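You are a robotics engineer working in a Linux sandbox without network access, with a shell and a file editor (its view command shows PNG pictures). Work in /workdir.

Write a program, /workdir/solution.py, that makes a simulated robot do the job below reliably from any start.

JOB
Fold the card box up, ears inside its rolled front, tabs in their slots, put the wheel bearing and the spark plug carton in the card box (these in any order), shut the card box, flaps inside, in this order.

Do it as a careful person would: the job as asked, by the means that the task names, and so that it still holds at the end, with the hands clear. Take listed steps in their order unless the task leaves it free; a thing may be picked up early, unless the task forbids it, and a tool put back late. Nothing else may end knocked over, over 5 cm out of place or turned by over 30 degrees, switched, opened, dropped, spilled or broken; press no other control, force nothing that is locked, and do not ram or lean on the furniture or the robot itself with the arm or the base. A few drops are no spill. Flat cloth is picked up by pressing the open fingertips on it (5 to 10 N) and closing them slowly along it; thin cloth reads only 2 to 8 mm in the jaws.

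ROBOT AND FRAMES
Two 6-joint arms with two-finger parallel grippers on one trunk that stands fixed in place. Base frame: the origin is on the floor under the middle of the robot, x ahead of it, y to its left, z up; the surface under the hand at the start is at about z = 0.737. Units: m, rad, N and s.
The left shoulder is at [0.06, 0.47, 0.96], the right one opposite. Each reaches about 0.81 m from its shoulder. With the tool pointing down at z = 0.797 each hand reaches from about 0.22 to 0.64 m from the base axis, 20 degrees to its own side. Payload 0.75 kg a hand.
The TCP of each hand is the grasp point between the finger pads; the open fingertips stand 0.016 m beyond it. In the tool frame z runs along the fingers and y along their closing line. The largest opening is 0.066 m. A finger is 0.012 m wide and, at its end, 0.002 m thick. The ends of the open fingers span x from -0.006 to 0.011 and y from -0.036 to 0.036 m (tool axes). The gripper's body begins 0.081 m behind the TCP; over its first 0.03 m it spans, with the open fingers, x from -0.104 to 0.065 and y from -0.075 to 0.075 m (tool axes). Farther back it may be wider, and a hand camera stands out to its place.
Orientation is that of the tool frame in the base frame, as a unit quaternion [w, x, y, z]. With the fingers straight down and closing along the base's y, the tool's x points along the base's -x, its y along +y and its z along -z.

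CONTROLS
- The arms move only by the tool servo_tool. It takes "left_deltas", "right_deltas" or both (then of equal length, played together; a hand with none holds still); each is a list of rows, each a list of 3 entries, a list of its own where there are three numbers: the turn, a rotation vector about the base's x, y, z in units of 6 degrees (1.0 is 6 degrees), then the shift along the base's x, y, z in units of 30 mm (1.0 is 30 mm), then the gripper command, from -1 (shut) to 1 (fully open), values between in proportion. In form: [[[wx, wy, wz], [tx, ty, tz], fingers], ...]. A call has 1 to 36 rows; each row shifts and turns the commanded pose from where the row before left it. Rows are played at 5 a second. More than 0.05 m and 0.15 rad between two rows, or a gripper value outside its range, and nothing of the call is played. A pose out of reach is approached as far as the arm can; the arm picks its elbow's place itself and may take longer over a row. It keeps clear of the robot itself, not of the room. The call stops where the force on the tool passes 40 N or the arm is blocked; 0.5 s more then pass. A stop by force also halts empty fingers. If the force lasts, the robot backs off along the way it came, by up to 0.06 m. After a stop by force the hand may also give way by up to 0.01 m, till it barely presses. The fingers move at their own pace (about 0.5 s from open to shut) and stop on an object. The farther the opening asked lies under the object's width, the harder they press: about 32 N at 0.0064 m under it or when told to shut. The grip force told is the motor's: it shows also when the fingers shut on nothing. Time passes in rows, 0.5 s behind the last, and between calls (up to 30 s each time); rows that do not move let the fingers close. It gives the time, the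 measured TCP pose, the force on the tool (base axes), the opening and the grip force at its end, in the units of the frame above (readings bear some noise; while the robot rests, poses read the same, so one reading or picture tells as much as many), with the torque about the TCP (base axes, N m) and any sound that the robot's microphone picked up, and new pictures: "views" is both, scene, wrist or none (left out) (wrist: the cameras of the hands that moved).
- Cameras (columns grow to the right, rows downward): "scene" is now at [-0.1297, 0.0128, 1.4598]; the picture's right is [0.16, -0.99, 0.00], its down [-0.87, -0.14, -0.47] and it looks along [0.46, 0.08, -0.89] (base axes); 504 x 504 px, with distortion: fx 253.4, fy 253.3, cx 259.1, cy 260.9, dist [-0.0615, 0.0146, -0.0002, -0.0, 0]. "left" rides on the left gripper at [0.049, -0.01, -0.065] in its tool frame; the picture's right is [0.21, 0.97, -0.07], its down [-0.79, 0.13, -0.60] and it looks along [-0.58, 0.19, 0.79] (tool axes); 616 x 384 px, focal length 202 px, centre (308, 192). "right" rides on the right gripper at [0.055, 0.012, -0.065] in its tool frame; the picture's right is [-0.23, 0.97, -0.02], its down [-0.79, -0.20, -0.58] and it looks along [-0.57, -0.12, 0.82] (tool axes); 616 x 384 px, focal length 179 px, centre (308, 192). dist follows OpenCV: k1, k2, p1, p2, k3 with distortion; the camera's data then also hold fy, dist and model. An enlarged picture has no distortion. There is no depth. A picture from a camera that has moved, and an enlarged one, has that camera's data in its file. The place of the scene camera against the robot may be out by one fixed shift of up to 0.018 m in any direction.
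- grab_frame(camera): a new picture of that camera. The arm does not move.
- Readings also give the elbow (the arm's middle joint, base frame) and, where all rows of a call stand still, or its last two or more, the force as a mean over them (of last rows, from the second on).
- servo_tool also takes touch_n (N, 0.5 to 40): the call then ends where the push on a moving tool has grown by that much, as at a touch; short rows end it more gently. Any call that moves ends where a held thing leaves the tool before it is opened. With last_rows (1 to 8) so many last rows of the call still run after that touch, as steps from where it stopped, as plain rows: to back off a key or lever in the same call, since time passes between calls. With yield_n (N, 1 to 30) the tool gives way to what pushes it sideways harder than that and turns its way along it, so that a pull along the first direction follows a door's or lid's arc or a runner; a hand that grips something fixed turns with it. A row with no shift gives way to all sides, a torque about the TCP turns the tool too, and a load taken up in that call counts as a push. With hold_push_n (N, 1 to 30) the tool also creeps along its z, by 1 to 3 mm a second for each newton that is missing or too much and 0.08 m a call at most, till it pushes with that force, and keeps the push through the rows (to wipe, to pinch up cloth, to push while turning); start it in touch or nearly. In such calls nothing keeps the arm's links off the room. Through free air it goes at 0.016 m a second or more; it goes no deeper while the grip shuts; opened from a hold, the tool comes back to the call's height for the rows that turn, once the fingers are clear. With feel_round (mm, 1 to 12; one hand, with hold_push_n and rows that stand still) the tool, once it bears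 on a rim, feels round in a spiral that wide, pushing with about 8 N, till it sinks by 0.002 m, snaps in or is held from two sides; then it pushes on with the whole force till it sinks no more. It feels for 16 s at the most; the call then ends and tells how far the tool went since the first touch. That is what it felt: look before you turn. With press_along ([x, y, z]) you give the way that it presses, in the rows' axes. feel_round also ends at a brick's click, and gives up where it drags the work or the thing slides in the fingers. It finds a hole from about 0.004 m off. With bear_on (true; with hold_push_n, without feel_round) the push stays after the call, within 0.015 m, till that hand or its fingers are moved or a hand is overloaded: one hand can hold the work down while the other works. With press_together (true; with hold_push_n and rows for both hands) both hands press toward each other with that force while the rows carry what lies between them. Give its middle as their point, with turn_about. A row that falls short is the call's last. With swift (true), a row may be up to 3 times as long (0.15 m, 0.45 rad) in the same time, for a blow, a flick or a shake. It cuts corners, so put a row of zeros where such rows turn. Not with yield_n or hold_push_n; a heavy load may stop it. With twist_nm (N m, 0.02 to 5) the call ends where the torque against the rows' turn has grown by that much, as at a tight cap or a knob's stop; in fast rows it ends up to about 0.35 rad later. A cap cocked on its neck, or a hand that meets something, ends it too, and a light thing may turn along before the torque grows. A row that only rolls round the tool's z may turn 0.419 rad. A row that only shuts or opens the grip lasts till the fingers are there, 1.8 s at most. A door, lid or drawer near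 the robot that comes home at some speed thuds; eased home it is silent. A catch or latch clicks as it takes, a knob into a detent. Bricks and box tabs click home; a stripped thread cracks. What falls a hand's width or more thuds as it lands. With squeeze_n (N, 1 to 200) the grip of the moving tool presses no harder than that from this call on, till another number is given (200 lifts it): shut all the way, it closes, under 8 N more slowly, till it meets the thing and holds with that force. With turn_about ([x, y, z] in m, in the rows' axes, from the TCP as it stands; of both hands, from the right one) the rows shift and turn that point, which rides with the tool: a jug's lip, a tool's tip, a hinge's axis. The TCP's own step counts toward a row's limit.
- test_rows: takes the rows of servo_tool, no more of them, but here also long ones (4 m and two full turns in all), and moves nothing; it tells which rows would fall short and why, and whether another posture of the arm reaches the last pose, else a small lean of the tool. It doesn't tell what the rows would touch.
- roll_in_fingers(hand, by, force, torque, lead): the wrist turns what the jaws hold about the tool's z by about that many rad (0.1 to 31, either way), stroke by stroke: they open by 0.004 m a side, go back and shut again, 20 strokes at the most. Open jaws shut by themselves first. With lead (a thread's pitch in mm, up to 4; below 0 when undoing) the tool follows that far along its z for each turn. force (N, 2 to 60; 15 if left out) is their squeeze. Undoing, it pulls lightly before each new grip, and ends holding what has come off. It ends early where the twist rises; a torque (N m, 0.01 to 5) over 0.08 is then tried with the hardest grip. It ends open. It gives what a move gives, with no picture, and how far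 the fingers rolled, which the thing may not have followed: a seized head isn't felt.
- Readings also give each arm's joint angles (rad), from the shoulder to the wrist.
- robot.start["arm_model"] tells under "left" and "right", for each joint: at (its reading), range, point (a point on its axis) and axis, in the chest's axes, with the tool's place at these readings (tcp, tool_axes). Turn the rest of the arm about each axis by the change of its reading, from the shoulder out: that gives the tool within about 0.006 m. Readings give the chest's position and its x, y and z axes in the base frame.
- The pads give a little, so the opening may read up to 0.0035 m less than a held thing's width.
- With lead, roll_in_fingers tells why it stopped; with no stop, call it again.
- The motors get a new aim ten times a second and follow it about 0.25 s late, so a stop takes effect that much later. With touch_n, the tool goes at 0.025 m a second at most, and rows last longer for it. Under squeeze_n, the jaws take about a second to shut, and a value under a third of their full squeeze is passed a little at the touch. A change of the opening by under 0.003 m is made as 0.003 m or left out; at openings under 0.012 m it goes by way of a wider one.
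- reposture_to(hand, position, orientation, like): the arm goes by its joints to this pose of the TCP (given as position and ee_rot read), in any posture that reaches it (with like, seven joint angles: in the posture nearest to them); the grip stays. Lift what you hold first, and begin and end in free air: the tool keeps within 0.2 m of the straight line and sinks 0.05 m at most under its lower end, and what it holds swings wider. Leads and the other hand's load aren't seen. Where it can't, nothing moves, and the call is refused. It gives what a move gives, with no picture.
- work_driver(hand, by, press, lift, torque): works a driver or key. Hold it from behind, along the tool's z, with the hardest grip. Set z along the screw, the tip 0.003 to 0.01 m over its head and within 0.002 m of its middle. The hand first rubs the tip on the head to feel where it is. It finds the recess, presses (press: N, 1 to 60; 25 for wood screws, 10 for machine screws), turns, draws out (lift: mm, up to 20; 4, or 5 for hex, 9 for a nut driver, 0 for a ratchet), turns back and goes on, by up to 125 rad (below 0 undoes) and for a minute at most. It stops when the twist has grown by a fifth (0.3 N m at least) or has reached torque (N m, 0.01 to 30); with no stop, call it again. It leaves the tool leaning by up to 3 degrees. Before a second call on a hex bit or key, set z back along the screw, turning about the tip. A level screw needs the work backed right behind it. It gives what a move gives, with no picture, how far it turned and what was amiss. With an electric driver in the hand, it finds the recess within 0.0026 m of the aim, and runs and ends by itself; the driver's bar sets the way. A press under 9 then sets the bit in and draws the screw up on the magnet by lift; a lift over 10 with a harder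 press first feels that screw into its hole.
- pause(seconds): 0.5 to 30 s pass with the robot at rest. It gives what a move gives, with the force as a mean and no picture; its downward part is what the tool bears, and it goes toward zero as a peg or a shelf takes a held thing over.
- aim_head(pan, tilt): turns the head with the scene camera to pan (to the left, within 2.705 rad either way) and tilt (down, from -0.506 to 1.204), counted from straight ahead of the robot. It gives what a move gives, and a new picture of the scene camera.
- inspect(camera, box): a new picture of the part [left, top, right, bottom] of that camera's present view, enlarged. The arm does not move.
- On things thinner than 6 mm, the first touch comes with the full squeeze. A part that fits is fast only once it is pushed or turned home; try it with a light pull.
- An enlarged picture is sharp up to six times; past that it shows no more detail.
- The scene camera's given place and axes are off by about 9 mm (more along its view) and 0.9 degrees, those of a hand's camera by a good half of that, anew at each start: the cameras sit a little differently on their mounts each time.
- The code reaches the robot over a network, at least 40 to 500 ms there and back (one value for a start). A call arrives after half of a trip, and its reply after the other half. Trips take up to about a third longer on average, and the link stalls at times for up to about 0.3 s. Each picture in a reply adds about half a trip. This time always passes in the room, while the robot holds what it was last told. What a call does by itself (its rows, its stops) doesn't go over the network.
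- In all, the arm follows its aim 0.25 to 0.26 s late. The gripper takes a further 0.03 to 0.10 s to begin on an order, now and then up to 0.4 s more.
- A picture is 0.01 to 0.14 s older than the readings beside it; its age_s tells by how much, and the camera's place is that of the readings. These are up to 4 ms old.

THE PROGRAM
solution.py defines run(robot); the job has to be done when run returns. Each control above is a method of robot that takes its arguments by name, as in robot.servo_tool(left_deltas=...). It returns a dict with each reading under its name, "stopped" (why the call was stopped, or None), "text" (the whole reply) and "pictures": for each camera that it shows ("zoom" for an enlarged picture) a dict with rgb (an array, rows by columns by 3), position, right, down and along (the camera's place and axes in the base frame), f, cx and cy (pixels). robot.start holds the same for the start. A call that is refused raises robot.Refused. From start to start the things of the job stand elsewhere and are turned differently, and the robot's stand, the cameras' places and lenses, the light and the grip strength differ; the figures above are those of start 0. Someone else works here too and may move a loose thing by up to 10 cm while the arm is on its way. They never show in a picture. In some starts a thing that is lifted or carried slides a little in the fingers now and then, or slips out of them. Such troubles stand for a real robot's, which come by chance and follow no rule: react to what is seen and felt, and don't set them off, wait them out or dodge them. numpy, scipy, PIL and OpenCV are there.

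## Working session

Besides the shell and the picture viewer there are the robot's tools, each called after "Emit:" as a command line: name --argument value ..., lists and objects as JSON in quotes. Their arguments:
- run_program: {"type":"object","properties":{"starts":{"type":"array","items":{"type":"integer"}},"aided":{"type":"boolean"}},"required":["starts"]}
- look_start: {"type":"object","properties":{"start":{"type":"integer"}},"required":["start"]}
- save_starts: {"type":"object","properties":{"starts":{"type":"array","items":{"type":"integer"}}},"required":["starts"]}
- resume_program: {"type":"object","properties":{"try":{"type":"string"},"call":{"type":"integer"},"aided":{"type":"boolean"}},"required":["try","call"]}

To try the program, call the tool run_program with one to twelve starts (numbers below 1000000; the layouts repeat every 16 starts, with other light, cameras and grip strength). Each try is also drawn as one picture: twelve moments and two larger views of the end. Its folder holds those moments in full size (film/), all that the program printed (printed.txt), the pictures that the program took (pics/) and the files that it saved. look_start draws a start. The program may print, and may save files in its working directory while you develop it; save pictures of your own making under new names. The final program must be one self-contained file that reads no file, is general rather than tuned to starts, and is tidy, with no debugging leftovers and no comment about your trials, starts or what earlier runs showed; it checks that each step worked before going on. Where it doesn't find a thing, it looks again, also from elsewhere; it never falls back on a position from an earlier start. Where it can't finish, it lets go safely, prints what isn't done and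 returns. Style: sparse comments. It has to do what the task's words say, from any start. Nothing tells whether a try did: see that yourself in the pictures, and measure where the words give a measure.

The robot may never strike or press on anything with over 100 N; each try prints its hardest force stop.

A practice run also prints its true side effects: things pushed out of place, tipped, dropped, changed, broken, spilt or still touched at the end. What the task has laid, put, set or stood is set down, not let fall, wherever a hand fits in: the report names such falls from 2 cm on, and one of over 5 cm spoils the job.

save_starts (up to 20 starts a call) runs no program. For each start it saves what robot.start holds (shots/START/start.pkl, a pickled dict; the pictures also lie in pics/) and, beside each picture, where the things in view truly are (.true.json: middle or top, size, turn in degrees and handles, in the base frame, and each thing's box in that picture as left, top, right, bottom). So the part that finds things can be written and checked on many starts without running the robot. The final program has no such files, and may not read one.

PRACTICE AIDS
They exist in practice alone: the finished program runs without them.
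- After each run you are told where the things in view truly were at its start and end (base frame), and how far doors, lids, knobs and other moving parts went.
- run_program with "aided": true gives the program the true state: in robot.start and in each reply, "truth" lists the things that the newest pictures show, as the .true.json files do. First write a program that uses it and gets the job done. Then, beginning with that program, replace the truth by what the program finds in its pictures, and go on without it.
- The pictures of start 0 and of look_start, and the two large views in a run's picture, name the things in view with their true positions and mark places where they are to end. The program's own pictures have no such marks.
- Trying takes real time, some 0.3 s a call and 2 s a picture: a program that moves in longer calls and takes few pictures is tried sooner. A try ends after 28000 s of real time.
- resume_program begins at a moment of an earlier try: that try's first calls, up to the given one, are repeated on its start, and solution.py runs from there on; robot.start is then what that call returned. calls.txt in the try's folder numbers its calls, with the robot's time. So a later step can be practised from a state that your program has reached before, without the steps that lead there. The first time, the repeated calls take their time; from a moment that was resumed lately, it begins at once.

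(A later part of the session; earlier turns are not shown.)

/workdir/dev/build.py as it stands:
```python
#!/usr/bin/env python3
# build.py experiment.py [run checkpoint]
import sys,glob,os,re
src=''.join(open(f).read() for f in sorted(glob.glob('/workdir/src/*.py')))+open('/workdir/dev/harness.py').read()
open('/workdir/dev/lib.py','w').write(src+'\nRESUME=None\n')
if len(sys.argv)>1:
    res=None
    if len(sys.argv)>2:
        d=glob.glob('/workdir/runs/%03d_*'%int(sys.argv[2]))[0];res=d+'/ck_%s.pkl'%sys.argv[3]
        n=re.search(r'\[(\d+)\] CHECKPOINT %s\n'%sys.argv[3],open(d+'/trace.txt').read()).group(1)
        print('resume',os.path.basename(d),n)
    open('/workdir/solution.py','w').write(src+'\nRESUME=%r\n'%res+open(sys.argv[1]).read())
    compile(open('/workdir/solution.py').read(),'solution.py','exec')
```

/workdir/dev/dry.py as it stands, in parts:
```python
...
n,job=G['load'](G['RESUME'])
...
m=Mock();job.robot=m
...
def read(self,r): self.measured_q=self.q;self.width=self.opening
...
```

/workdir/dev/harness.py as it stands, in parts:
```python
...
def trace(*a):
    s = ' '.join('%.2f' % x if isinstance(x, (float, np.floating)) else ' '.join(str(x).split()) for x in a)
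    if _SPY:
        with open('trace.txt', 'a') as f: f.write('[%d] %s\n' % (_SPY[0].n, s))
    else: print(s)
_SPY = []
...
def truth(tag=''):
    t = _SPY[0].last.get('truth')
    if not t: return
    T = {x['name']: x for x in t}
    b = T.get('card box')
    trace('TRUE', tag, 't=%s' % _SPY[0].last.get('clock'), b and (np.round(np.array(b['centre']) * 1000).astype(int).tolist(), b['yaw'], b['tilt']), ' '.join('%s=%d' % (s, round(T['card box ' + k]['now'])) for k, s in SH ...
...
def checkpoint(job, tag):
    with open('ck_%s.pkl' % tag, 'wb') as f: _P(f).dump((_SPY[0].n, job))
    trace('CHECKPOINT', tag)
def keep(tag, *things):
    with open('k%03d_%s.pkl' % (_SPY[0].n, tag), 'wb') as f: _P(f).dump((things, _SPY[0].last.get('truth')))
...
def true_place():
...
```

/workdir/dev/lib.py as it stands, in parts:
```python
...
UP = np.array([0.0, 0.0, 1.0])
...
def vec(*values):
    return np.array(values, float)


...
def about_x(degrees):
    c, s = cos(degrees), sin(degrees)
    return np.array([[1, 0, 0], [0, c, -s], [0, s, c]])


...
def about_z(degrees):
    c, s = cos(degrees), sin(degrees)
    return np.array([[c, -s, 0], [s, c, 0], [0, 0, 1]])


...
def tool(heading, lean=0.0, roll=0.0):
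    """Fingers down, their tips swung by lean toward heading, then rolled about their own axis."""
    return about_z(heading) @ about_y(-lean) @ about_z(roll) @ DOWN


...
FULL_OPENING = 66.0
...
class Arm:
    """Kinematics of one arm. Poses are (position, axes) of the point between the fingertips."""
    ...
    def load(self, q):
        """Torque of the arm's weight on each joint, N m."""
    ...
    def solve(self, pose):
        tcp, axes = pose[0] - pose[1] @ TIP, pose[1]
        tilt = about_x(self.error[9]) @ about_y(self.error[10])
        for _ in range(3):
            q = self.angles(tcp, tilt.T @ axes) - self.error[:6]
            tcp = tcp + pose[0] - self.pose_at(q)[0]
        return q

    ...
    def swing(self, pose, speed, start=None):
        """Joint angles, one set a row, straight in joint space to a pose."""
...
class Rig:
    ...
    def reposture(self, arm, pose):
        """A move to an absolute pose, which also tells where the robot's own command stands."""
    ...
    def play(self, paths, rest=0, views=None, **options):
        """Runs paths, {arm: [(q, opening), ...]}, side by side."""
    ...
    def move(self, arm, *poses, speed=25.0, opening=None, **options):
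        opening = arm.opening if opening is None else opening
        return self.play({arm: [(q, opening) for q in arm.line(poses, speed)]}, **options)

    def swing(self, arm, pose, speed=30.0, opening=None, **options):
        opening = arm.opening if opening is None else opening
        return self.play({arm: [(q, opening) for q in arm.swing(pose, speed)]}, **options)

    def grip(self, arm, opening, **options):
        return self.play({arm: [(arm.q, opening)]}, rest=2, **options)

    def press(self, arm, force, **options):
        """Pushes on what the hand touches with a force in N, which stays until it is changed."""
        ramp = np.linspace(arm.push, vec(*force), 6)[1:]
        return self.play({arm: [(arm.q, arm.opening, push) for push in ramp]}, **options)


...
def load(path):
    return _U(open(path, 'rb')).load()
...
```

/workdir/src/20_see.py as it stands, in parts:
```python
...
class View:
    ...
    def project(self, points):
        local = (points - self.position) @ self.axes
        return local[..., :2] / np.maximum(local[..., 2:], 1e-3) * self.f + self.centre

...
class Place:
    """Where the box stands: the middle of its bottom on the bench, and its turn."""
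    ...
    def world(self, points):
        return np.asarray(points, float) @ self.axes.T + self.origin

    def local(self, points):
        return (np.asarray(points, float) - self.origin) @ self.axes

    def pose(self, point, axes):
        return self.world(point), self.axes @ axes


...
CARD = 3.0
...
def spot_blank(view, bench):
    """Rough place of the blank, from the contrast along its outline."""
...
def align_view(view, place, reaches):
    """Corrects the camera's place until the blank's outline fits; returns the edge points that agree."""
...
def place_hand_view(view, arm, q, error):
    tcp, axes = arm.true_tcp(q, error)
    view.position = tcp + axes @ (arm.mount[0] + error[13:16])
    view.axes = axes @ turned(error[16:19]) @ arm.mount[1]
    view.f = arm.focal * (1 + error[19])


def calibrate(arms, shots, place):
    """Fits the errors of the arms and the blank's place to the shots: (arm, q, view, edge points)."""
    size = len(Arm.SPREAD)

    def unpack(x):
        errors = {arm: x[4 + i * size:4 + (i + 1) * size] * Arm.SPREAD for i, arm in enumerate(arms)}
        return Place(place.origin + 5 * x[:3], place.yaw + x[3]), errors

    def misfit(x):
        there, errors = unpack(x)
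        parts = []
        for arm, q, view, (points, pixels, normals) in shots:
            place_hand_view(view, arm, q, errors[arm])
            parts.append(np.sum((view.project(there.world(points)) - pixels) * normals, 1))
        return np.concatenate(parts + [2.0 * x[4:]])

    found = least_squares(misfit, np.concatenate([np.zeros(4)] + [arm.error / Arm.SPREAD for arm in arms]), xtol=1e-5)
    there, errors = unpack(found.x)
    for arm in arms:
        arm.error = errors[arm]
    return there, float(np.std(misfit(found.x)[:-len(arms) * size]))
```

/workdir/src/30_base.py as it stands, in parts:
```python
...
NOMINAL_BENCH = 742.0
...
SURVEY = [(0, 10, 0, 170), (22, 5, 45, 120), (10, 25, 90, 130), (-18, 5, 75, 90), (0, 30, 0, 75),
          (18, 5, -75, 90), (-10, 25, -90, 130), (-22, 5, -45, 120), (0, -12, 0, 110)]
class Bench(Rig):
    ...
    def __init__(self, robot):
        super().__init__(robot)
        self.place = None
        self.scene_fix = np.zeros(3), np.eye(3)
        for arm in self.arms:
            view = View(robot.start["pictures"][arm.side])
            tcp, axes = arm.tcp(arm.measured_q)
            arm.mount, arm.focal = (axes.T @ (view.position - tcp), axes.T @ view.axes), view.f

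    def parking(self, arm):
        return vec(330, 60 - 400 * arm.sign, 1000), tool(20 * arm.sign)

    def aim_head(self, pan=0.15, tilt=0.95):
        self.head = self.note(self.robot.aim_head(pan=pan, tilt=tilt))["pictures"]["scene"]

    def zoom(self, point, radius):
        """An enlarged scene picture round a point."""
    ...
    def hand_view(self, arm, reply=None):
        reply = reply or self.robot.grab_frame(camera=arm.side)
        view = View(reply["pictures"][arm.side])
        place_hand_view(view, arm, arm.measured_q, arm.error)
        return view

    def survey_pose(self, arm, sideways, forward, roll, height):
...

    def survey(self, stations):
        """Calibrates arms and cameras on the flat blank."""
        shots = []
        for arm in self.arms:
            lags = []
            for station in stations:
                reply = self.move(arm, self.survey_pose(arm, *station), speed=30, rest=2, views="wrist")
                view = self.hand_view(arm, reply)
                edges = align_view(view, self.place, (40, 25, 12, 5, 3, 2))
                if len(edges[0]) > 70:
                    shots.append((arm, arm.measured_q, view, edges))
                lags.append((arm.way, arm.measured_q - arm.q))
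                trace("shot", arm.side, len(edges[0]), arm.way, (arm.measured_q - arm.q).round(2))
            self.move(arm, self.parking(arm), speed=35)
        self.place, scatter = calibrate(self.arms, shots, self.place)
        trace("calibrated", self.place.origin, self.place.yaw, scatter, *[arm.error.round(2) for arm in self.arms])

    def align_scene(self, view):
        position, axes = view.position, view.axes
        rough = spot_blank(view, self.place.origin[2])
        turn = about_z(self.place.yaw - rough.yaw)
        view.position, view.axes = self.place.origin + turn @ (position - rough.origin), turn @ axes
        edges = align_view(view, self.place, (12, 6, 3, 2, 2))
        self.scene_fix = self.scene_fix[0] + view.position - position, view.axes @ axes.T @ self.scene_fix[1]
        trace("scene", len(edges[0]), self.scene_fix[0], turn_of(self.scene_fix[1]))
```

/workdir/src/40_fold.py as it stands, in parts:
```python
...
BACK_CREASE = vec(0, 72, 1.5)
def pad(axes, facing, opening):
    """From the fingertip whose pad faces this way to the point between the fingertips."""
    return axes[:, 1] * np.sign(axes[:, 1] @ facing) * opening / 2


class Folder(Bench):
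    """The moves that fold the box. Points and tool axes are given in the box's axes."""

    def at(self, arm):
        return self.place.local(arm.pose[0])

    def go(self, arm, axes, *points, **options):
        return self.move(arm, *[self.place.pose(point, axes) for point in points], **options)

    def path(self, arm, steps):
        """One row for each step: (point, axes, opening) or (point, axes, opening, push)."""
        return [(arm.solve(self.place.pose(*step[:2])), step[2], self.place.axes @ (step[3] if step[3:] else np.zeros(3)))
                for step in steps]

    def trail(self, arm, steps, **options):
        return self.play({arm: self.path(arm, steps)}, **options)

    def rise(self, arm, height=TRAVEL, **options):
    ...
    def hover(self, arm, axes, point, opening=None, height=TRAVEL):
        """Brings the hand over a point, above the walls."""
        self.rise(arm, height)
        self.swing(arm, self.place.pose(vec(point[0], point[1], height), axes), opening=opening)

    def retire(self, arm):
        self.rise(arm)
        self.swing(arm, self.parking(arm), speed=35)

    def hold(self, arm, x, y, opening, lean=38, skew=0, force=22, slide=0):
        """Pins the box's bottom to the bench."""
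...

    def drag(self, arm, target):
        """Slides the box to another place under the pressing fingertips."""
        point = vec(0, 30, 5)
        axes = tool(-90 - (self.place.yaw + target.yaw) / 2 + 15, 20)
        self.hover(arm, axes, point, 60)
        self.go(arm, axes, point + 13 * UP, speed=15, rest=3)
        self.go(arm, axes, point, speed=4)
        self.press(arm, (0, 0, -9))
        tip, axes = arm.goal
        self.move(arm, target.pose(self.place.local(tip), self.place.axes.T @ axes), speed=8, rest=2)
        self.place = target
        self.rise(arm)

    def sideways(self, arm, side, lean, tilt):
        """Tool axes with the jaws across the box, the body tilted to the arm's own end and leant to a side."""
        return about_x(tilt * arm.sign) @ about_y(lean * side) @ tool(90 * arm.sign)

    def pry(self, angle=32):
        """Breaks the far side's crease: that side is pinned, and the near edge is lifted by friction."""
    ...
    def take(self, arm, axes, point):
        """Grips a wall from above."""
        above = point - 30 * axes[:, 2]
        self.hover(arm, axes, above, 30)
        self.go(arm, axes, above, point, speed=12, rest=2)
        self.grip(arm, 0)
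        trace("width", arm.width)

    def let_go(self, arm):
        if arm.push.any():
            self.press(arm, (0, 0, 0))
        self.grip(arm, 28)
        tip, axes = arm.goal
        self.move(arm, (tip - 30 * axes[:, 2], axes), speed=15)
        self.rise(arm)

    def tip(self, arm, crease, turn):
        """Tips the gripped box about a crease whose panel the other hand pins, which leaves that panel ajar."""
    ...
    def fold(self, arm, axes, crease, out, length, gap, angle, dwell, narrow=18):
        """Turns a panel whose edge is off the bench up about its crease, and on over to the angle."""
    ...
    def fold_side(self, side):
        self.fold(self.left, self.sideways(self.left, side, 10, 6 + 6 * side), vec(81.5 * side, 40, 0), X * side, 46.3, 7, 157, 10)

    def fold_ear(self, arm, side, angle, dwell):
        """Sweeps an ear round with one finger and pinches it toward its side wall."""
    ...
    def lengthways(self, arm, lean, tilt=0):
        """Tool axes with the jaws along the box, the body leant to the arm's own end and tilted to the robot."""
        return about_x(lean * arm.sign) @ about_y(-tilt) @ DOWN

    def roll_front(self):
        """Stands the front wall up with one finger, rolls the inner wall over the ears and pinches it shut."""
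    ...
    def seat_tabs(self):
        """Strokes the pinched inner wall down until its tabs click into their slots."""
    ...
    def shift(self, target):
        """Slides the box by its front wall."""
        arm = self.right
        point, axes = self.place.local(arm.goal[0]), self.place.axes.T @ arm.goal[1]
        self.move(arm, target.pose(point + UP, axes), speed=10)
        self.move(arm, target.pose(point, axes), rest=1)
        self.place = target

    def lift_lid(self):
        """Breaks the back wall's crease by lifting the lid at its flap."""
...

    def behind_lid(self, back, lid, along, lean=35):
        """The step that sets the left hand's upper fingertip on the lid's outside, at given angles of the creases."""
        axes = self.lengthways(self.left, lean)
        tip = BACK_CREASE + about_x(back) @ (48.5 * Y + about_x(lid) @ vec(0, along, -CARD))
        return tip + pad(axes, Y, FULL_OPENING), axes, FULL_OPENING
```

Emit:
resume_program --try "038_start12" --call 329 --aided true

```text
start 12: the program ran to its end; ended at 853 s after 16 calls; force stops 0; side effects: none; picture: runs/039_start12/film.png
truly, at the start (base frame, m): card box middle [0.394, 0.09, 0.749], turned -7.0 degrees; wheel bearing middle [0.288, -0.126, 0.756], turned -68.0 degrees; card box inside top [0.395, 0.092, 0.751], turned -7.0 degrees; spark plug carton middle [0.56, -0.132, 0.758], turned -9.0 degrees; card box left side middle [0.29, 0.104, 0.749], turned to -0.0 degrees (shut 90.0, open 0.0); card box left back ear middle [0.302, 0.198, 0.749], turned to 0.0 degrees (shut 90.0, open 0.0); card box back wall middle [0.407, 0.185, 0.749], turned to -0.0 degrees (shut 90.0, open 0.0); card box left front ear middle [0.277, 0.007, 0.749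], turned to -0.0 degrees (shut 90.0, open 0.0); card box front wall middle [0.382, -0.005, 0.749], turned to -0.0 degrees (shut 90.0, open 0.0); card box wall top middle [0.379, -0.032, 0.749], turned to -0.0 degrees (shut 90.0, open 0.0); card box inner wall middle [0.375, -0.059, 0.749], turned to 0.0 degrees (shut 90.0, open 0.0); card box right side middle [0.499, 0.076, 0.749], turned to -0.0 degrees (shut 90.0, open 0.0); card box left lid wing middle [0.324, 0.29, 0.749], turned to 0.0 degrees (shut 90.0, open 0.0); card box lid middle [0.418, 0.275, 0.749], turned to -0.0 degrees (shut 90.0, open 0.0); card box right back ear middle [0.511, 0.171, 0.749], turned to 0.0 degrees (shut 90.0, open 0.0); card box right front ear middle [0.487, -0.02, 0.749], turned to -0.0 degrees (shut 90.0, open 0.0)
truly, at the end (base frame, m): card box middle [0.385, -0.032, 0.749], turned 0.0 degrees; wheel bearing middle [0.287, -0.127, 0.756], turned -68.0 degrees; card box inside top [0.385, -0.03, 0.751], turned 0.0 degrees; spark plug carton middle [0.56, -0.132, 0.758], turned -9.0 degrees; card box wall top middle [0.386, -0.1, 0.798], turned to 80.9 degrees (shut 90.0, open 0.0); card box back wall middle [0.385, 0.041, 0.774], turned to 87.6 degrees (shut 90.0, open 0.0); card box inner wall middle [0.386, -0.096, 0.775], turned to 98.2 degrees (shut 90.0, open 0.0); card box lid middle [0.385, -0.025, 0.794], turned to 95.2 degrees (shut 90.0, open 0.0); card box front wall middle [0.386, -0.104, 0.774], turned to 89.5 degrees (shut 90.0, open 0.0); card box lid flap middle [0.386, -0.092, 0.771], turned to 84.5 degrees (shut 90.0, open 0.0); card box right back ear middle [0.44, 0.037, 0.773], turned to 89.4 degrees (shut 90.0, open 0.0); card box left back ear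 middle [0.331, 0.037, 0.773], turned to 89.4 degrees (shut 90.0, open 0.0); card box left front ear middle [0.333, -0.1, 0.774], turned to 89.6 degrees (shut 90.0, open 0.0); card box right lid wing middle [0.459, -0.027, 0.776], turned to 100.6 degrees (shut 90.0, open 0.0); card box left lid wing middle [0.31, -0.027, 0.776], turned to 93.5 degrees (shut 90.0, open 0.0); card box right side middle [0.467, -0.032, 0.774], turned to 90.2 degrees (shut 90.0, open 0.0)
truly, parts that move: card box left side turns from 90 (shut) to 0 (open) degrees: -0 at the start, -0 to 89.7 on the way, 89.7 at the end; card box left back ear turns from 90 (shut) to 0 (open) degrees: 0 at the start, 0 to 93.8 on the way, 89.4 at the end; card box back wall turns from 90 (shut) to 0 (open) degrees: -0 at the start, -0.1 to 90.6 on the way, 87.6 at the end; card box left front ear turns from 90 (shut) to 0 (open) degrees: -0 at the start, -0 to 89.6 on the way, 89.6 at the end; card box front wall turns from 90 (shut) to 0 (open) degrees: -0 at the start, -0 to 89.6 on the way, 89.5 at the end; card box wall top turns from 90 (shut) to 0 (open) degrees: -0 at the start, -0 to 80.9 on the way, 80.9 at the end; card box inner wall turns from 90 (shut) to 0 (open) degrees: 0 at the start, 0 to 98.2 on the way, 98.2 at the end; card box right side turns from 90 (shut) to 0 (open) degrees: -0 at the start, -0 to 90.2 on the way, 90.2 at the end
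```

```bash
cd /workdir && ./t | sed -e 's/[nf][FB]*[SE]=9[0-9] //g' -e 's/FW=90 WT=81 IW=98//'; ./sh 3 3 0.8
```

```text
/workdir/runs/039_start12 04_14:38
330 cheat  1. -4.3 0.  0.08
331  386 -28 749 0.0 0  BW=91 LID=64 nW=94 fW=101 FL=58
331 AT  l  3.6 45. 56.9 err  3.6 -0.5 0.3 w 66.1
333 in 385 -30 749 0.0 0  BW=88 LID=67 nW=94 fW=101 FL=102
333 AT  r  4.6 -55.2 87.9 err 4.6 0.1 1.8 w 44.1
334  385 -30 749 0.0 0  BW=88 LID=67 nW=94 fW=101 FL=102
335 down 387 -28 749 0.0 0 nBE=89 fBE=89  BW=86 LID=84 nW=94 fW=101 FL=92
335 AT  r  1.8 -60.6 61.  err 1.8 2.6 2.3 w 44.1
335 AT  l  5.8 43.9 50.5 err  5.8 2. -2.  w 66.1
336  387 -28 749 0.0 0 nBE=89 fBE=89  BW=86 LID=84 nW=94 fW=101 FL=92
336 CHECKPOINT tucked
338 off 385 -32 749 0.0 0 nBE=89 fBE=89  BW=86 LID=84 nW=94 fW=101 FL=92
339 pressed 385 -32 749 0.0 0 nBE=89 fBE=89  BW=87 LID=91 nW=94 fW=101 FL=88
339 AT  r  1.2 -46.1 57.3 err 1.2 1.9 1.3 w 44.1
340 pressed 385 -32 749 0.0 0  BW=88 LID=95 nW=94 fW=101 FL=85
340 AT  r  -2. -50.2 47.  err -2. -2.2 -9.  w 44.1
342 R off 385 -32 749 0.0 0 nBE=89 fBE=89  BW=88 LID=95 nW=94 fW=101 FL=84
343 L off 385 -32 749 0.0 0 nBE=89 fBE=89  BW=88 LID=95 nW=94 fW=101 FL=84
345  385 -32 749 0.0 0 nBE=89 fBE=89  BW=88 LID=95 nW=94 fW=101 FL=84
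345 end 385 -32 749 0.0 0 nBE=89 fBE=89  BW=88 LID=95 nW=94 fW=101 FL=84
```

View /workdir/v/a.png

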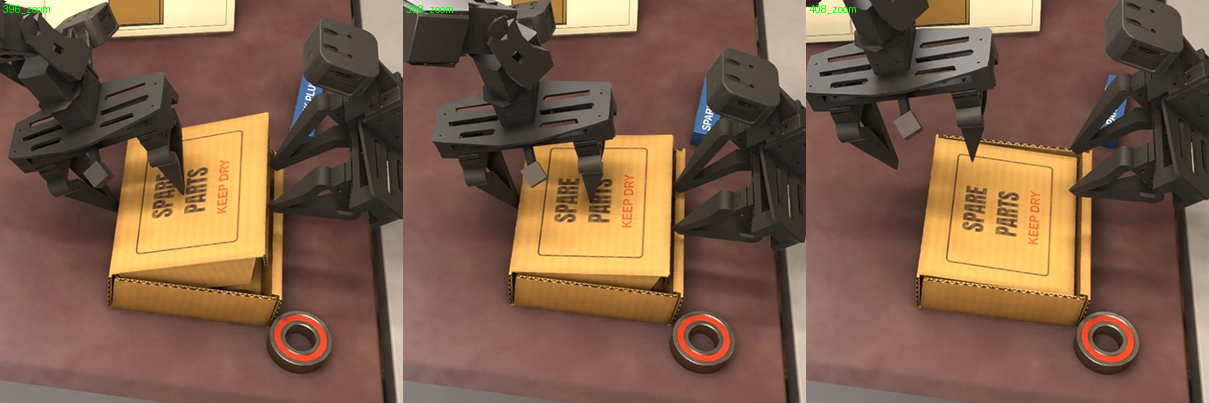

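```bash
cd /workdir && cat dev/top.py; ls shots/0 shots/0/pics; python3 - <<'E'
import json
t=json.load(open('/workdir/shots/0/pics/000_scene.true.json'))
t=t if isinstance(t,list) else t.get('things',t)
for x in t:
    if 'card box ' not in x['name']: print({k:v for k,v in x.items()})
E
```

```text
import pickle,numpy as np,cv2
from PIL import Image
ims=[]
for s in range(16):
    p=pickle.load(open(f'shots/{s}/start.pkl','rb'))['pictures']['scene']
    xs=np.arange(760,120,-3.);ys=np.arange(620,-520,-3.)
    X,Y=np.meshgrid(xs,ys,indexing='ij');P=np.stack([X,Y,0*X+742],-1)/1000-p['position']
    l=P@np.column_stack([p['right'],p['down'],p['along']])
    K=np.array([[p['f'],0,p['cx']],[0,p.get('fy',p['f']),p['cy']],[0,0,1]])
    uv=cv2.projectPoints(l.reshape(-1,3),np.zeros(3),np.zeros(3),K,np.array(p.get('dist',[0]*5),float))[0].reshape(X.shape+(2,)).astype('f4')
    im=cv2.remap(np.asarray(p['rgb']),uv[...,0],uv[...,1],cv2.INTER_LINEAR)
    for x in range(200,760,100):
        for y in range(-500,620,100): cv2.circle(im,(int((620-y)/3),int((760-x)/3)),2 if y==0 else 1,(0,255,0),-1)
    cv2.putText(im,str(s),(3,208),0,.6,(255,255,0),2);ims.append(im)
Image.fromarray(np.vstack([np.hstack(ims[i:i+4]) for i in range(0,16,4)])).save('v/a.png')
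shots/0:
pics
start.pkl

shots/0/pics:
000_left.json
000_left.png
000_left.true.json
000_right.json
000_right.png
000_right.true.json
000_scene.json
000_scene.png
000_scene.true.json
{'name': 'card box', 'centre': [0.423, 0.146, 0.739], 'size': [0.163, 0.143, 0.003], 'yaw': 38.0, 'tilt': 0, 'foot_top_z': [0.737, 0.74], 'box': [218, 192, 274, 240]}
{'name': 'wheel bearing', 'centre': [0.293, -0.05, 0.746], 'size': [0.055, 0.053, 0.017], 'yaw': -118.0, 'tilt': 0, 'foot_top_z': [0.737, 0.754], 'box': [289, 244, 306, 261]}
{'name': 'spark plug carton', 'centre': [0.527, -0.037, 0.748], 'size': [0.09, 0.025, 0.022], 'yaw': 27.0, 'tilt': 0, 'foot_top_z': [0.737, 0.759], 'box': [292, 186, 307, 209]}
{'name': 'blue fuse', 'centre': [0.489, -0.243, 0.764], 'size': [0.009, 0.029, 0.034], 'yaw': -94.0, 'tilt': 0, 'foot_top_z': [0.747, 0.781], 'box': [355, 204, 360, 214]}
```

```bash
cd /workdir && python3 dev/top.py
```

```text
(no output)
```

View /workdir/v/a.png

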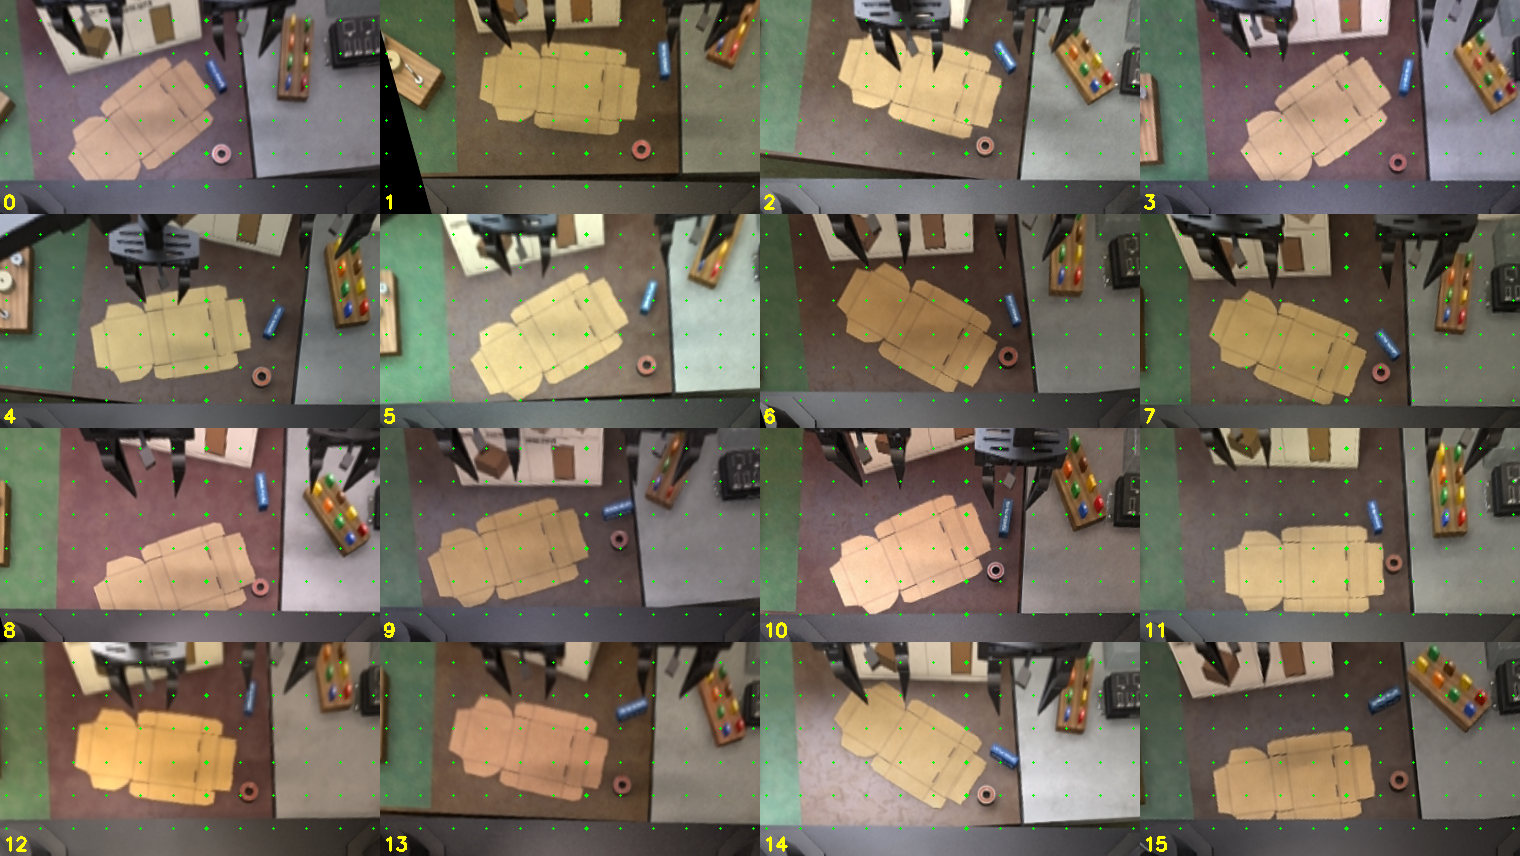

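```bash
cd /workdir && python3 - <<'E'
import re
s=open('src/20_see.py').read()
a=s.index('def calibrate(')
s=s[:a]+'''def calibrate(arms, shots, places):
    """Fits the errors of the arms and the blank's places to the shots: (place index, arm, q, view, edge points)."""
    count = len(arms) * len(Arm.SPREAD)

    def unpack(x):
        errors = dict(zip(arms, x[:count].reshape(len(arms), -1) * Arm.SPREAD))
        level = places[0].origin[2] + 5 * x[count]
        moves = x[count + 1:].reshape(-1, 3)
        return [Place((*(p.origin[:2] + 5 * m[:2]), level), p.yaw + m[2]) for p, m in zip(places, moves)], errors

    def misfit(x):
        there, errors = unpack(x)
        parts = []
        for index, arm, q, view, (points, pixels, normals) in shots:
            place_hand_view(view, arm, q, errors[arm])
            parts.append(np.sum((view.project(there[index].world(points)) - pixels) * normals, 1))
        return np.concatenate(parts + [2.0 * x[:count]])

    first = np.concatenate([arm.error / Arm.SPREAD for arm in arms] + [np.zeros(1 + 3 * len(places))])
    found = least_squares(misfit, first, xtol=1e-5)
    there, errors = unpack(found.x)
    for arm in arms:
        arm.error = errors[arm]
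    return there, float(np.std(misfit(found.x)[:-count]))
'''
open('src/20_see.py','w').write(s)

s=open('src/30_base.py').read()
a=s.index('    def survey(self'); b=s.index('    def align_scene')
s=s[:a]+'''    def survey(self, stations):
        """Calibrates arms and cameras on the flat blank."""
        for arm in self.arms:
            for station in stations:
                reply = self.move(arm, self.survey_pose(arm, *station), speed=30, rest=2, views="wrist")
                view = self.hand_view(arm, reply)
                edges = align_view(view, self.place, (40, 25, 12, 5, 3, 2))
                if len(edges[0]) > 70:
                    self.shots.append((len(self.surveyed), arm, arm.measured_q, view, edges))
                view.rgb = None
                self.counts.append(len(edges[0]))
            self.move(arm, self.parking(arm), speed=35)
        self.surveyed, scatter = calibrate(self.arms, self.shots, self.surveyed + [self.place])
        trace("shots", self.counts, "moved", self.place.local(self.surveyed[-1].origin)); self.counts = []
        self.place = self.surveyed[-1]
        trace("calibrated", self.place.origin, self.place.yaw, scatter, *[arm.error[:6].round(1) for arm in self.arms])
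        self.align_scene(self.zoom(self.place.world((0, 58, 0)), 290))

'''+s[b:]
s=s.replace("        self.place = None\n","        self.place = None\n        self.shots, self.surveyed, self.counts = [], [], []\n")
open('src/30_base.py','w').write(s)

s=open('src/40_fold.py').read()
a=s.index('    def drag(self'); b=s.index('    def sideways')
s=s[:a]+'''    def stand_by(self, *arms):
        for arm in arms:
            self.hover(arm, tool(90 * arm.sign, 25), (10, 60 - 210 * arm.sign), height=130)

    def drag(self, target):
        """Slides the flat blank to another place under one fingertip of each hand."""
        start, holds = self.place, {}
        for arm, point in ((self.left, vec(0, 110, 4)), (self.right, vec(0, -125, 4))):
            way = max((place.world(point)[:2] - arm.shoulder[:2] for place in (start, target)), key=np.linalg.norm)
            axes = tool(np.degrees(np.arctan2(way[1], way[0])), np.interp(np.linalg.norm(way), (480, 720), (0, 40)))
            holds[arm] = point, axes
            self.swing(arm, (start.world(point + 70 * UP), axes), opening=0)
            self.move(arm, (start.world(point + 12 * UP), axes), speed=15, rest=1)
            self.move(arm, (start.world(point), axes), speed=3)
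            self.press(arm, (0, 0, -8))
        far = max(np.linalg.norm(target.world(point) - start.world(point)) for point, _ in holds.values())
        places = [Place(start.origin + s * (target.origin - start.origin), start.yaw + s * (target.yaw - start.yaw))
                  for s in np.linspace(0, 1, int(far / 7) + 3)]
        self.play({arm: [(arm.solve((place.world(point), axes)), 0) for place in places]
                   for arm, (point, axes) in holds.items()}, rest=2)
        self.place = target
        for arm in self.arms:
            self.rise(arm)

'''+s[b:]
a=s.index('    def behind_lid')
s=s[:a]+'''    def push_lid_up(self):
        """Stands the back wall up against the ears and starts the lid's own crease."""
        arm, axes = self.left, tool(-90, 45)

        def step(back, lid, along):
            return on_lid(back, lid, along, 5), axes, 44

        self.hover(arm, axes, (0, 290), 44, 130)
        self.go(arm, axes, (0, 280, 35), step(9, 0, 118)[0], speed=15)
        self.trail(arm, [step(a, 0, np.interp(a, (9, 60), (118, 108))) for a in np.linspace(9, 90, 24)])
        self.trail(arm, [step(90, a, 108 + a / 10) for a in np.linspace(0, 35, 10)], rest=25)
        truth("over")
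        self.trail(arm, [step(90 - 50 * s, 35 - 22 * s, 111) for s in np.linspace(0, 1, 14)])
        self.go(arm, axes, step(40, 13, 111)[0] + 50 * Y)

    def lower_lid(self):
        """Leaves the lid ajar, with one left fingertip on it and the other behind the back wall."""
        arm, axes, stop = self.left, self.lengthways(self.left, 35), tool(90, 42)

        def step(back, lid, along):
            return on_lid(back, lid, along, CARD) + pad(axes, Y, FULL_OPENING), axes, FULL_OPENING

        self.hover(self.right, stop, (0, -92), 44)
        self.go(self.right, stop, (0, -92, 36), (0, -76, 36), speed=10)
        self.swing(arm, self.place.pose(step(40, 13, 100)[0] + 30 * Y, axes), opening=FULL_OPENING)
        self.look()
        self.go(arm, axes, step(40, 13, 100)[0])
        self.trail(arm, [step(40 + 50 * s, 13 + 17 * s, 100 - 48 * s) for s in np.linspace(0, 1, 20)]
                   + [step(90, a, np.interp(a, (30, 65), (52, 57))) for a in np.linspace(30, 65, 12)], rest=3)

    def tuck_flap(self):
        """Bends the flap in and lowers it behind the front wall, then presses the lid level."""
        left, right, axes = self.left, self.right, tool(90, 42)

        def behind(lid):
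            leaning = self.lengthways(left, np.interp(lid, (63, 76), (35, 20)))
            return vec(0, 73, np.interp(lid, (63, 86), (38, 44))) + pad(leaning, -Y, FULL_OPENING), leaning, FULL_OPENING

        def on_flap(lid, flap, force):
            point = on_lid(90, lid, 131.5, 0) + about_x(90 + lid + flap) @ vec(0, 19, -CARD / 2)
            return point - vec(0, 3.7, 3.3), axes, 44, force * about_x(90 + lid + flap)[:, 2]

        self.go(left, behind(64)[1], behind(64)[0], speed=2, rest=2)
        self.go(right, axes, (0, -100, 50), (0, -100, 112), (0, -72, 108), speed=12)
        self.trail(right, [on_flap(64, a, np.interp(a, (58, 100), (0, 5))) for a in np.linspace(35, 104, 16)], rest=2)
        truth("flap in")
        lids = np.linspace(64, 76.5, 10)
        flaps = np.interp(lids, (64, 73, 76.5), (104, 102, 97))
        self.play({left: self.path(left, map(behind, lids)),
                   right: self.path(right, [on_flap(a, b, 5) for a, b in zip(lids, flaps)])}, rest=2)
        truth("flap down")
        self.press(right, (0, 0, 0))
        self.go(right, axes, (0, -80, 70), (0, -75, 105), (0, -45, 100), (0, -45, 88), speed=10)
        self.go(right, axes, (0, -48, 54), speed=3, rest=20)
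        self.rise(right, 110)
        self.go(left, behind(76)[1], self.at(left) + vec(0, 12, 8), self.at(left) + vec(0, 30, 60), speed=6)
'''
s=s.replace('''class Folder(Bench):''','''def on_lid(back, lid, along, off):
    """A point outside the lid, for given angles of the back wall and the lid."""
    return BACK_CREASE + about_x(back) @ (48.5 * Y + about_x(lid) @ vec(0, along, -off))


class Folder(Bench):''')
open('src/40_fold.py','w').write(s)
E
cat > src/60_job.py <<'E'


# ---------------------------------------------------------------- the job

FRONT_WORK, LID_WORK = (392, 74, -5), (395, -10, 0)
ITEMS = {"bearing": dict(squeeze=20, seat=(-25, 0), parking=(280, -150)),
         "carton": dict(squeeze=7, seat=(36, 4), parking=(548, -125))}


class Job(Folder):
    def work_place(self, x, y, yaw):
        return Place((x, y, self.place.origin[2]), yaw)

    def carry(self, name, item, target, heading, height):
        arm = self.right
        centre, yaw, width = item
        yaw = 55 if name == "bearing" else (yaw + 35) % 180 - 35
        axes, there = tool(yaw, 12), tool(yaw if heading is None else heading, 12)
        self.rise(arm, 110)
        self.swing(arm, (centre + 70 * UP, axes), opening=FULL_OPENING, rest=2)
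        keep("item_" + name, self.hand_view(arm), self.place, item)
        self.move(arm, (centre + 5 * UP, axes), speed=10, rest=2)
        self.grip(arm, 0, squeeze_n=ITEMS[name]["squeeze"])
        trace("gripped", name, arm.width, width)
        self.carrying = True
        self.move(arm, (centre + (5 + height) * UP, axes), (target + (5 + height) * UP, there), speed=15)
        self.move(arm, (target + 4 * UP, there), speed=8, rest=2)
        self.carrying = False
        self.grip(arm, min(arm.width + 14, FULL_OPENING), squeeze_n=200)
        self.rise(arm)

    def prepare(self):
        for arm in self.arms:
            self.reposture(arm, self.parking(arm))
        self.aim_head()
        self.place = spot_blank(self.zoom(vec(400, 100, NOMINAL_BENCH), 400), NOMINAL_BENCH)
        self.survey(SURVEY[::2])
        learn_offset(self)
        for name, spec in ITEMS.items():
            item = self.find(name)
            x, y = item[0][:2]
            if y > -138 and 255 < x < 545 or y > -200 and 330 < x < 460 or y > -100:
                self.carry(name, item, vec(*spec["parking"], self.place.origin[2]), None, 8)
                self.retire(self.right)
        self.drag(self.work_place(*FRONT_WORK))
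        self.stand_by(*self.arms)
        self.look()
        for arm in self.arms:
            self.retire(arm)
        self.survey(SURVEY)
        learn_offset(self)

    def sides(self):
        left, right = self.arms
        self.pry()
        self.stand_by(left)
        self.look()
        self.hold(right, -30, -50, 40)
        self.look()
        self.fold_side(1)
        self.rise(right)
        self.look()
        self.hold(right, -95, -20, 0)
        self.take(left, self.sideways(left, 1, 0, 15), vec(84, 30, 24))
        self.tip(left, vec(-81.5, 0, 1.5), -32 * Y)
        self.let_go(left)
        self.look()
        self.hold(right, 30, -50, 40)
        self.look()
        self.fold_side(-1)
        self.stand_by(right)

    def front_ears(self):
        left, right = self.arms
        for side in (1, -1):
            self.rise(left)
            self.look()
            self.hold(left, 29 * side, 50, 60, slide=12 * side)
            self.look()
            self.fold_ear(right, side, 153, 7)
            self.stand_by(right)
        self.stand_by(left)

    def front(self):
        left, right = self.arms
        self.look()
        self.hold(right, 0, -131, 0)
        self.take(left, self.sideways(left, 1, 0, 38), vec(-84, 35, 26))
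        self.tip(left, vec(0, -115, 1.5), 52 * X)
        self.let_go(left)
        self.stand_by(right)
        self.look()
        self.hold(left, 25, 45, 50)
        self.look()
        self.fold(right, self.lengthways(right, 20), vec(0, -71.5, 0), -Y, 96, 12, 88, 0)
        self.look()
        self.roll_front()
        trace("seated", self.seat_tabs())
        self.rise(right)
        self.stand_by(left)

    def back_ears(self):
        left, right = self.arms
        self.look()
        self.take(right, self.lengthways(right, 0, 16), vec(0, -68.5, 14))
        self.shift(self.work_place(*LID_WORK))
        self.press(right, (0, 0, -12))
        for side in (-1, 1):
            self.look()
            self.fold_ear(left, side, 158, 7)
        self.press(right, (0, 0, 0))

    def lid_flaps(self):
        left, right = self.arms
        for side in (-1, 1):
            self.look()
            self.hold(left, side * 90, 200, 0, force=18)
            self.tip(right, vec(side * 81, 0, 1), side * 33 * Y)
        self.let_go(right)
        self.look()
        self.hold(left, 0, 266, 0)
        self.take(right, self.sideways(right, 1, 0, 40), vec(-81.5, -22, 26))
        self.tip(right, vec(0, 245, 1.5), -34 * X)
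        self.let_go(right)
        self.stand_by(left)
        self.look()
        self.hold(right, 0, 142, 34, lean=36, skew=5)
        for side in (-1, 1):
            self.look()
            axes = self.sideways(left, side, 10, 8 + 6 * side) @ about_z(180)
            self.hover(left, axes, (90 * side, 250))
            self.fold(left, axes, vec(77 * side, 214, 0), X * side, 38.6, 7, 153 - 4 * side, 7)
            self.hover(left, axes, (70 * side, 260))
        self.look()
        self.fold(left, self.lengthways(left, 15), vec(0, 252, 0), Y, 38.8, 7, 100, 2)
        self.stand_by(right, left)

    def lid_up(self):
        right = self.right
        self.look()
        self.take(right, self.sideways(right, 1, 0, 42), vec(-81.5, -22, 28))
        self.press(right, (0, 0, -10))
        self.look()
        self.lift_lid()
        self.look()
        self.push_lid_up()
        self.let_go(right)

    def pack(self):
        for name, spec in ITEMS.items():
            self.stand_by(self.right)
            self.look()
            self.carry(name, self.find(name), self.place.world((*spec["seat"], CARD)), 90 + self.place.yaw, 60)
        self.stand_by(self.right)
        self.look()

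    def shut(self):
        self.lower_lid()
        self.look()
        self.tuck_flap()
        self.stand_by(*self.arms)
        self.look()
        for arm in self.arms:
            self.retire(arm)
E
cat >> dev/harness.py <<'E'
def fresh_truth(job):
    v = job.zoom(job.place.world((0, 50, 20)), 270)
    return v
def learn_offset(job):
    if 'DRY' in globals(): return
    job.zoom(job.place.world((0, 0, 0)), 130)
    p = true_place(); job.off, job.dyaw = job.place.origin - p.origin, job.place.yaw - p.yaw
    job.ref = p, job.place
    trace('offset', job.off, job.dyaw)
def mine(job, p):
    return job.ref[1].world(job.ref[0].local(p))
def cheat_look(job):
    if 'DRY' in globals(): return
    v = fresh_truth(job); truth('look')
    p = true_place(); o = mine(job, p.origin); o[2] = job.place.origin[2]
    new = Place(o, p.yaw + job.dyaw)
    keep('look', v, job.place, new, [(a.measured_q, a.width, a.error) for a in job.arms])
    job.place = new
def cheat_find(job, name):
    if 'DRY' in globals(): return vec(*ITEMS[name]['parking'], job.place.origin[2]), 10, 25
    v = job.zoom(vec(420, -110, job.place.origin[2]), 230)
    keep('items', v, job.place, job.ref)
    k = {'bearing': 'wheel bearing', 'carton': 'spark plug carton'}[name]
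    for at in (None, (300, -120), (520, -130)):
        if at: job.zoom(vec(*at, job.place.origin[2]), 100)
        T = {x['name']: x for x in _SPY[0].last['truth']}
        if k in T: break
    t = T[k]; c = mine(job, 1000 * np.array(t['centre'])); c[2] = job.place.origin[2]
    return c, t['yaw'] + job.dyaw, 1000 * t['size'][1]
def stages(robot, job, names):
    if job is None: job = Job(robot)
    job.__class__ = Job
    for n in names.split():
        getattr(job, n)(); checkpoint(job, n)
ALL = 'prepare sides front_ears front back_ears lid_flaps lid_up pack shut'
E
cat > exp/f1.py <<'E'
Job.look=cheat_look;Job.find=cheat_find
def main(robot, job):
    if 'DRY' in globals():
        job.__class__=Job;job.place=job.work_place(*FRONT_WORK);job.sounds=[]
        for a in job.arms:a.push=np.zeros(3)
        return stages(robot,job,ALL[8:])
    stages(robot,job,ALL)
E
python3 dev/build.py exp/f1.py 7 cal && python3 dev/dry.py
```

```text
resume 007_start12 25
![47] fold_side<sides<stages rows 10 gap (114, 9, 17) plate 96 table 20 xmax 611 l sh<56 el>39 wr 62..86 roll -100..-62 dq 7
![48] fold_side<sides<stages rows 6 gap (105, 17, 10) plate 96 table 20 xmax 602 l sh<61 el>40 wr 77..84 roll -65..-63 dq 1
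![49] fold_side<sides<stages rows 6 gap (100, 17, 10) plate 96 table 20 xmax 602 l sh<63 el>43 wr 76..77 roll -65..-65 dq 0
![50] fold_side<sides<stages rows 6 gap (93, 17, 10) plate 96 table 20 xmax 602 l sh<62 el>43 wr 73..76 roll -65..-65 dq 1
![188] fold_ear<back_ears<stages rows 6 gap (19, 17, 14) plate 83 table 59 xmax 471 l sh<36 el>96 wr 28..29 roll -67..-67 dq 1
![191] fold_ear<back_ears<stages rows 7 gap (21, 6, 14) plate 141 table 62 xmax 600 l sh<50 el>54 wr 40..59 roll -65..-60 dq 5
![192] fold_ear<back_ears<stages rows 6 gap (83, 17, 17) plate 141 table 55 xmax 600 l sh<56 el>55 wr 53..58 roll -69..-66 dq 1
![193] fold_ear<back_ears<stages rows 6 gap (87, 17, 17) plate 141 table 55 xmax 600 l sh<55 el>58 wr 50..52 roll -74..-70 dq 1
![242] hold<lid_flaps<stages rows 4 gap (100, 5, 17) plate 137 table 22 xmax 490 r sh<65 el>44 wr 42..43 roll -46..-45 dq 0
![243] hold<lid_flaps<stages rows 5 gap (100, 5, 17) plate 137 table 22 xmax 490 r sh<65 el>44 wr 42..42 roll -46..-46 dq 0
![277] stand_by<lid_flaps<stages rows 8 gap (51, 9, 17) plate 137 table 22 xmax 510 r sh<65 el>44 wr 42..42 roll -46..-46 dq 0
![316] carry<pack<stages rows 16 gap (291, 0, 14) plate 182 table 124 xmax 633 r sh<51 el>52 wr 52..67 roll -68..26 dq 7
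![318] carry<pack<stages rows 9 gap (287, 0, 14) plate 182 table 58 xmax 633 r sh<56 el>52 wr 59..66 roll 27..27 dq 1
![319] carry<pack<stages rows 3 gap (288, 0, 14) plate 182 table 58 xmax 633 r sh<56 el>54 wr 59..59 roll 27..27 dq 0
![320] carry<pack<stages rows 17 gap (158, 0, 17) plate 182 table 73 xmax 633 r sh<55 el>51 wr 61..69 roll -45..27 dq 5
dry done, 808 s
```

```bash
cd /workdir && sed -i 's/(392, 74, -5), (395, -10, 0)/(388, 74, -5), (390, -12, 0)/' src/60_job.py && python3 dev/build.py exp/f1.py
```

```text
(no output)
```

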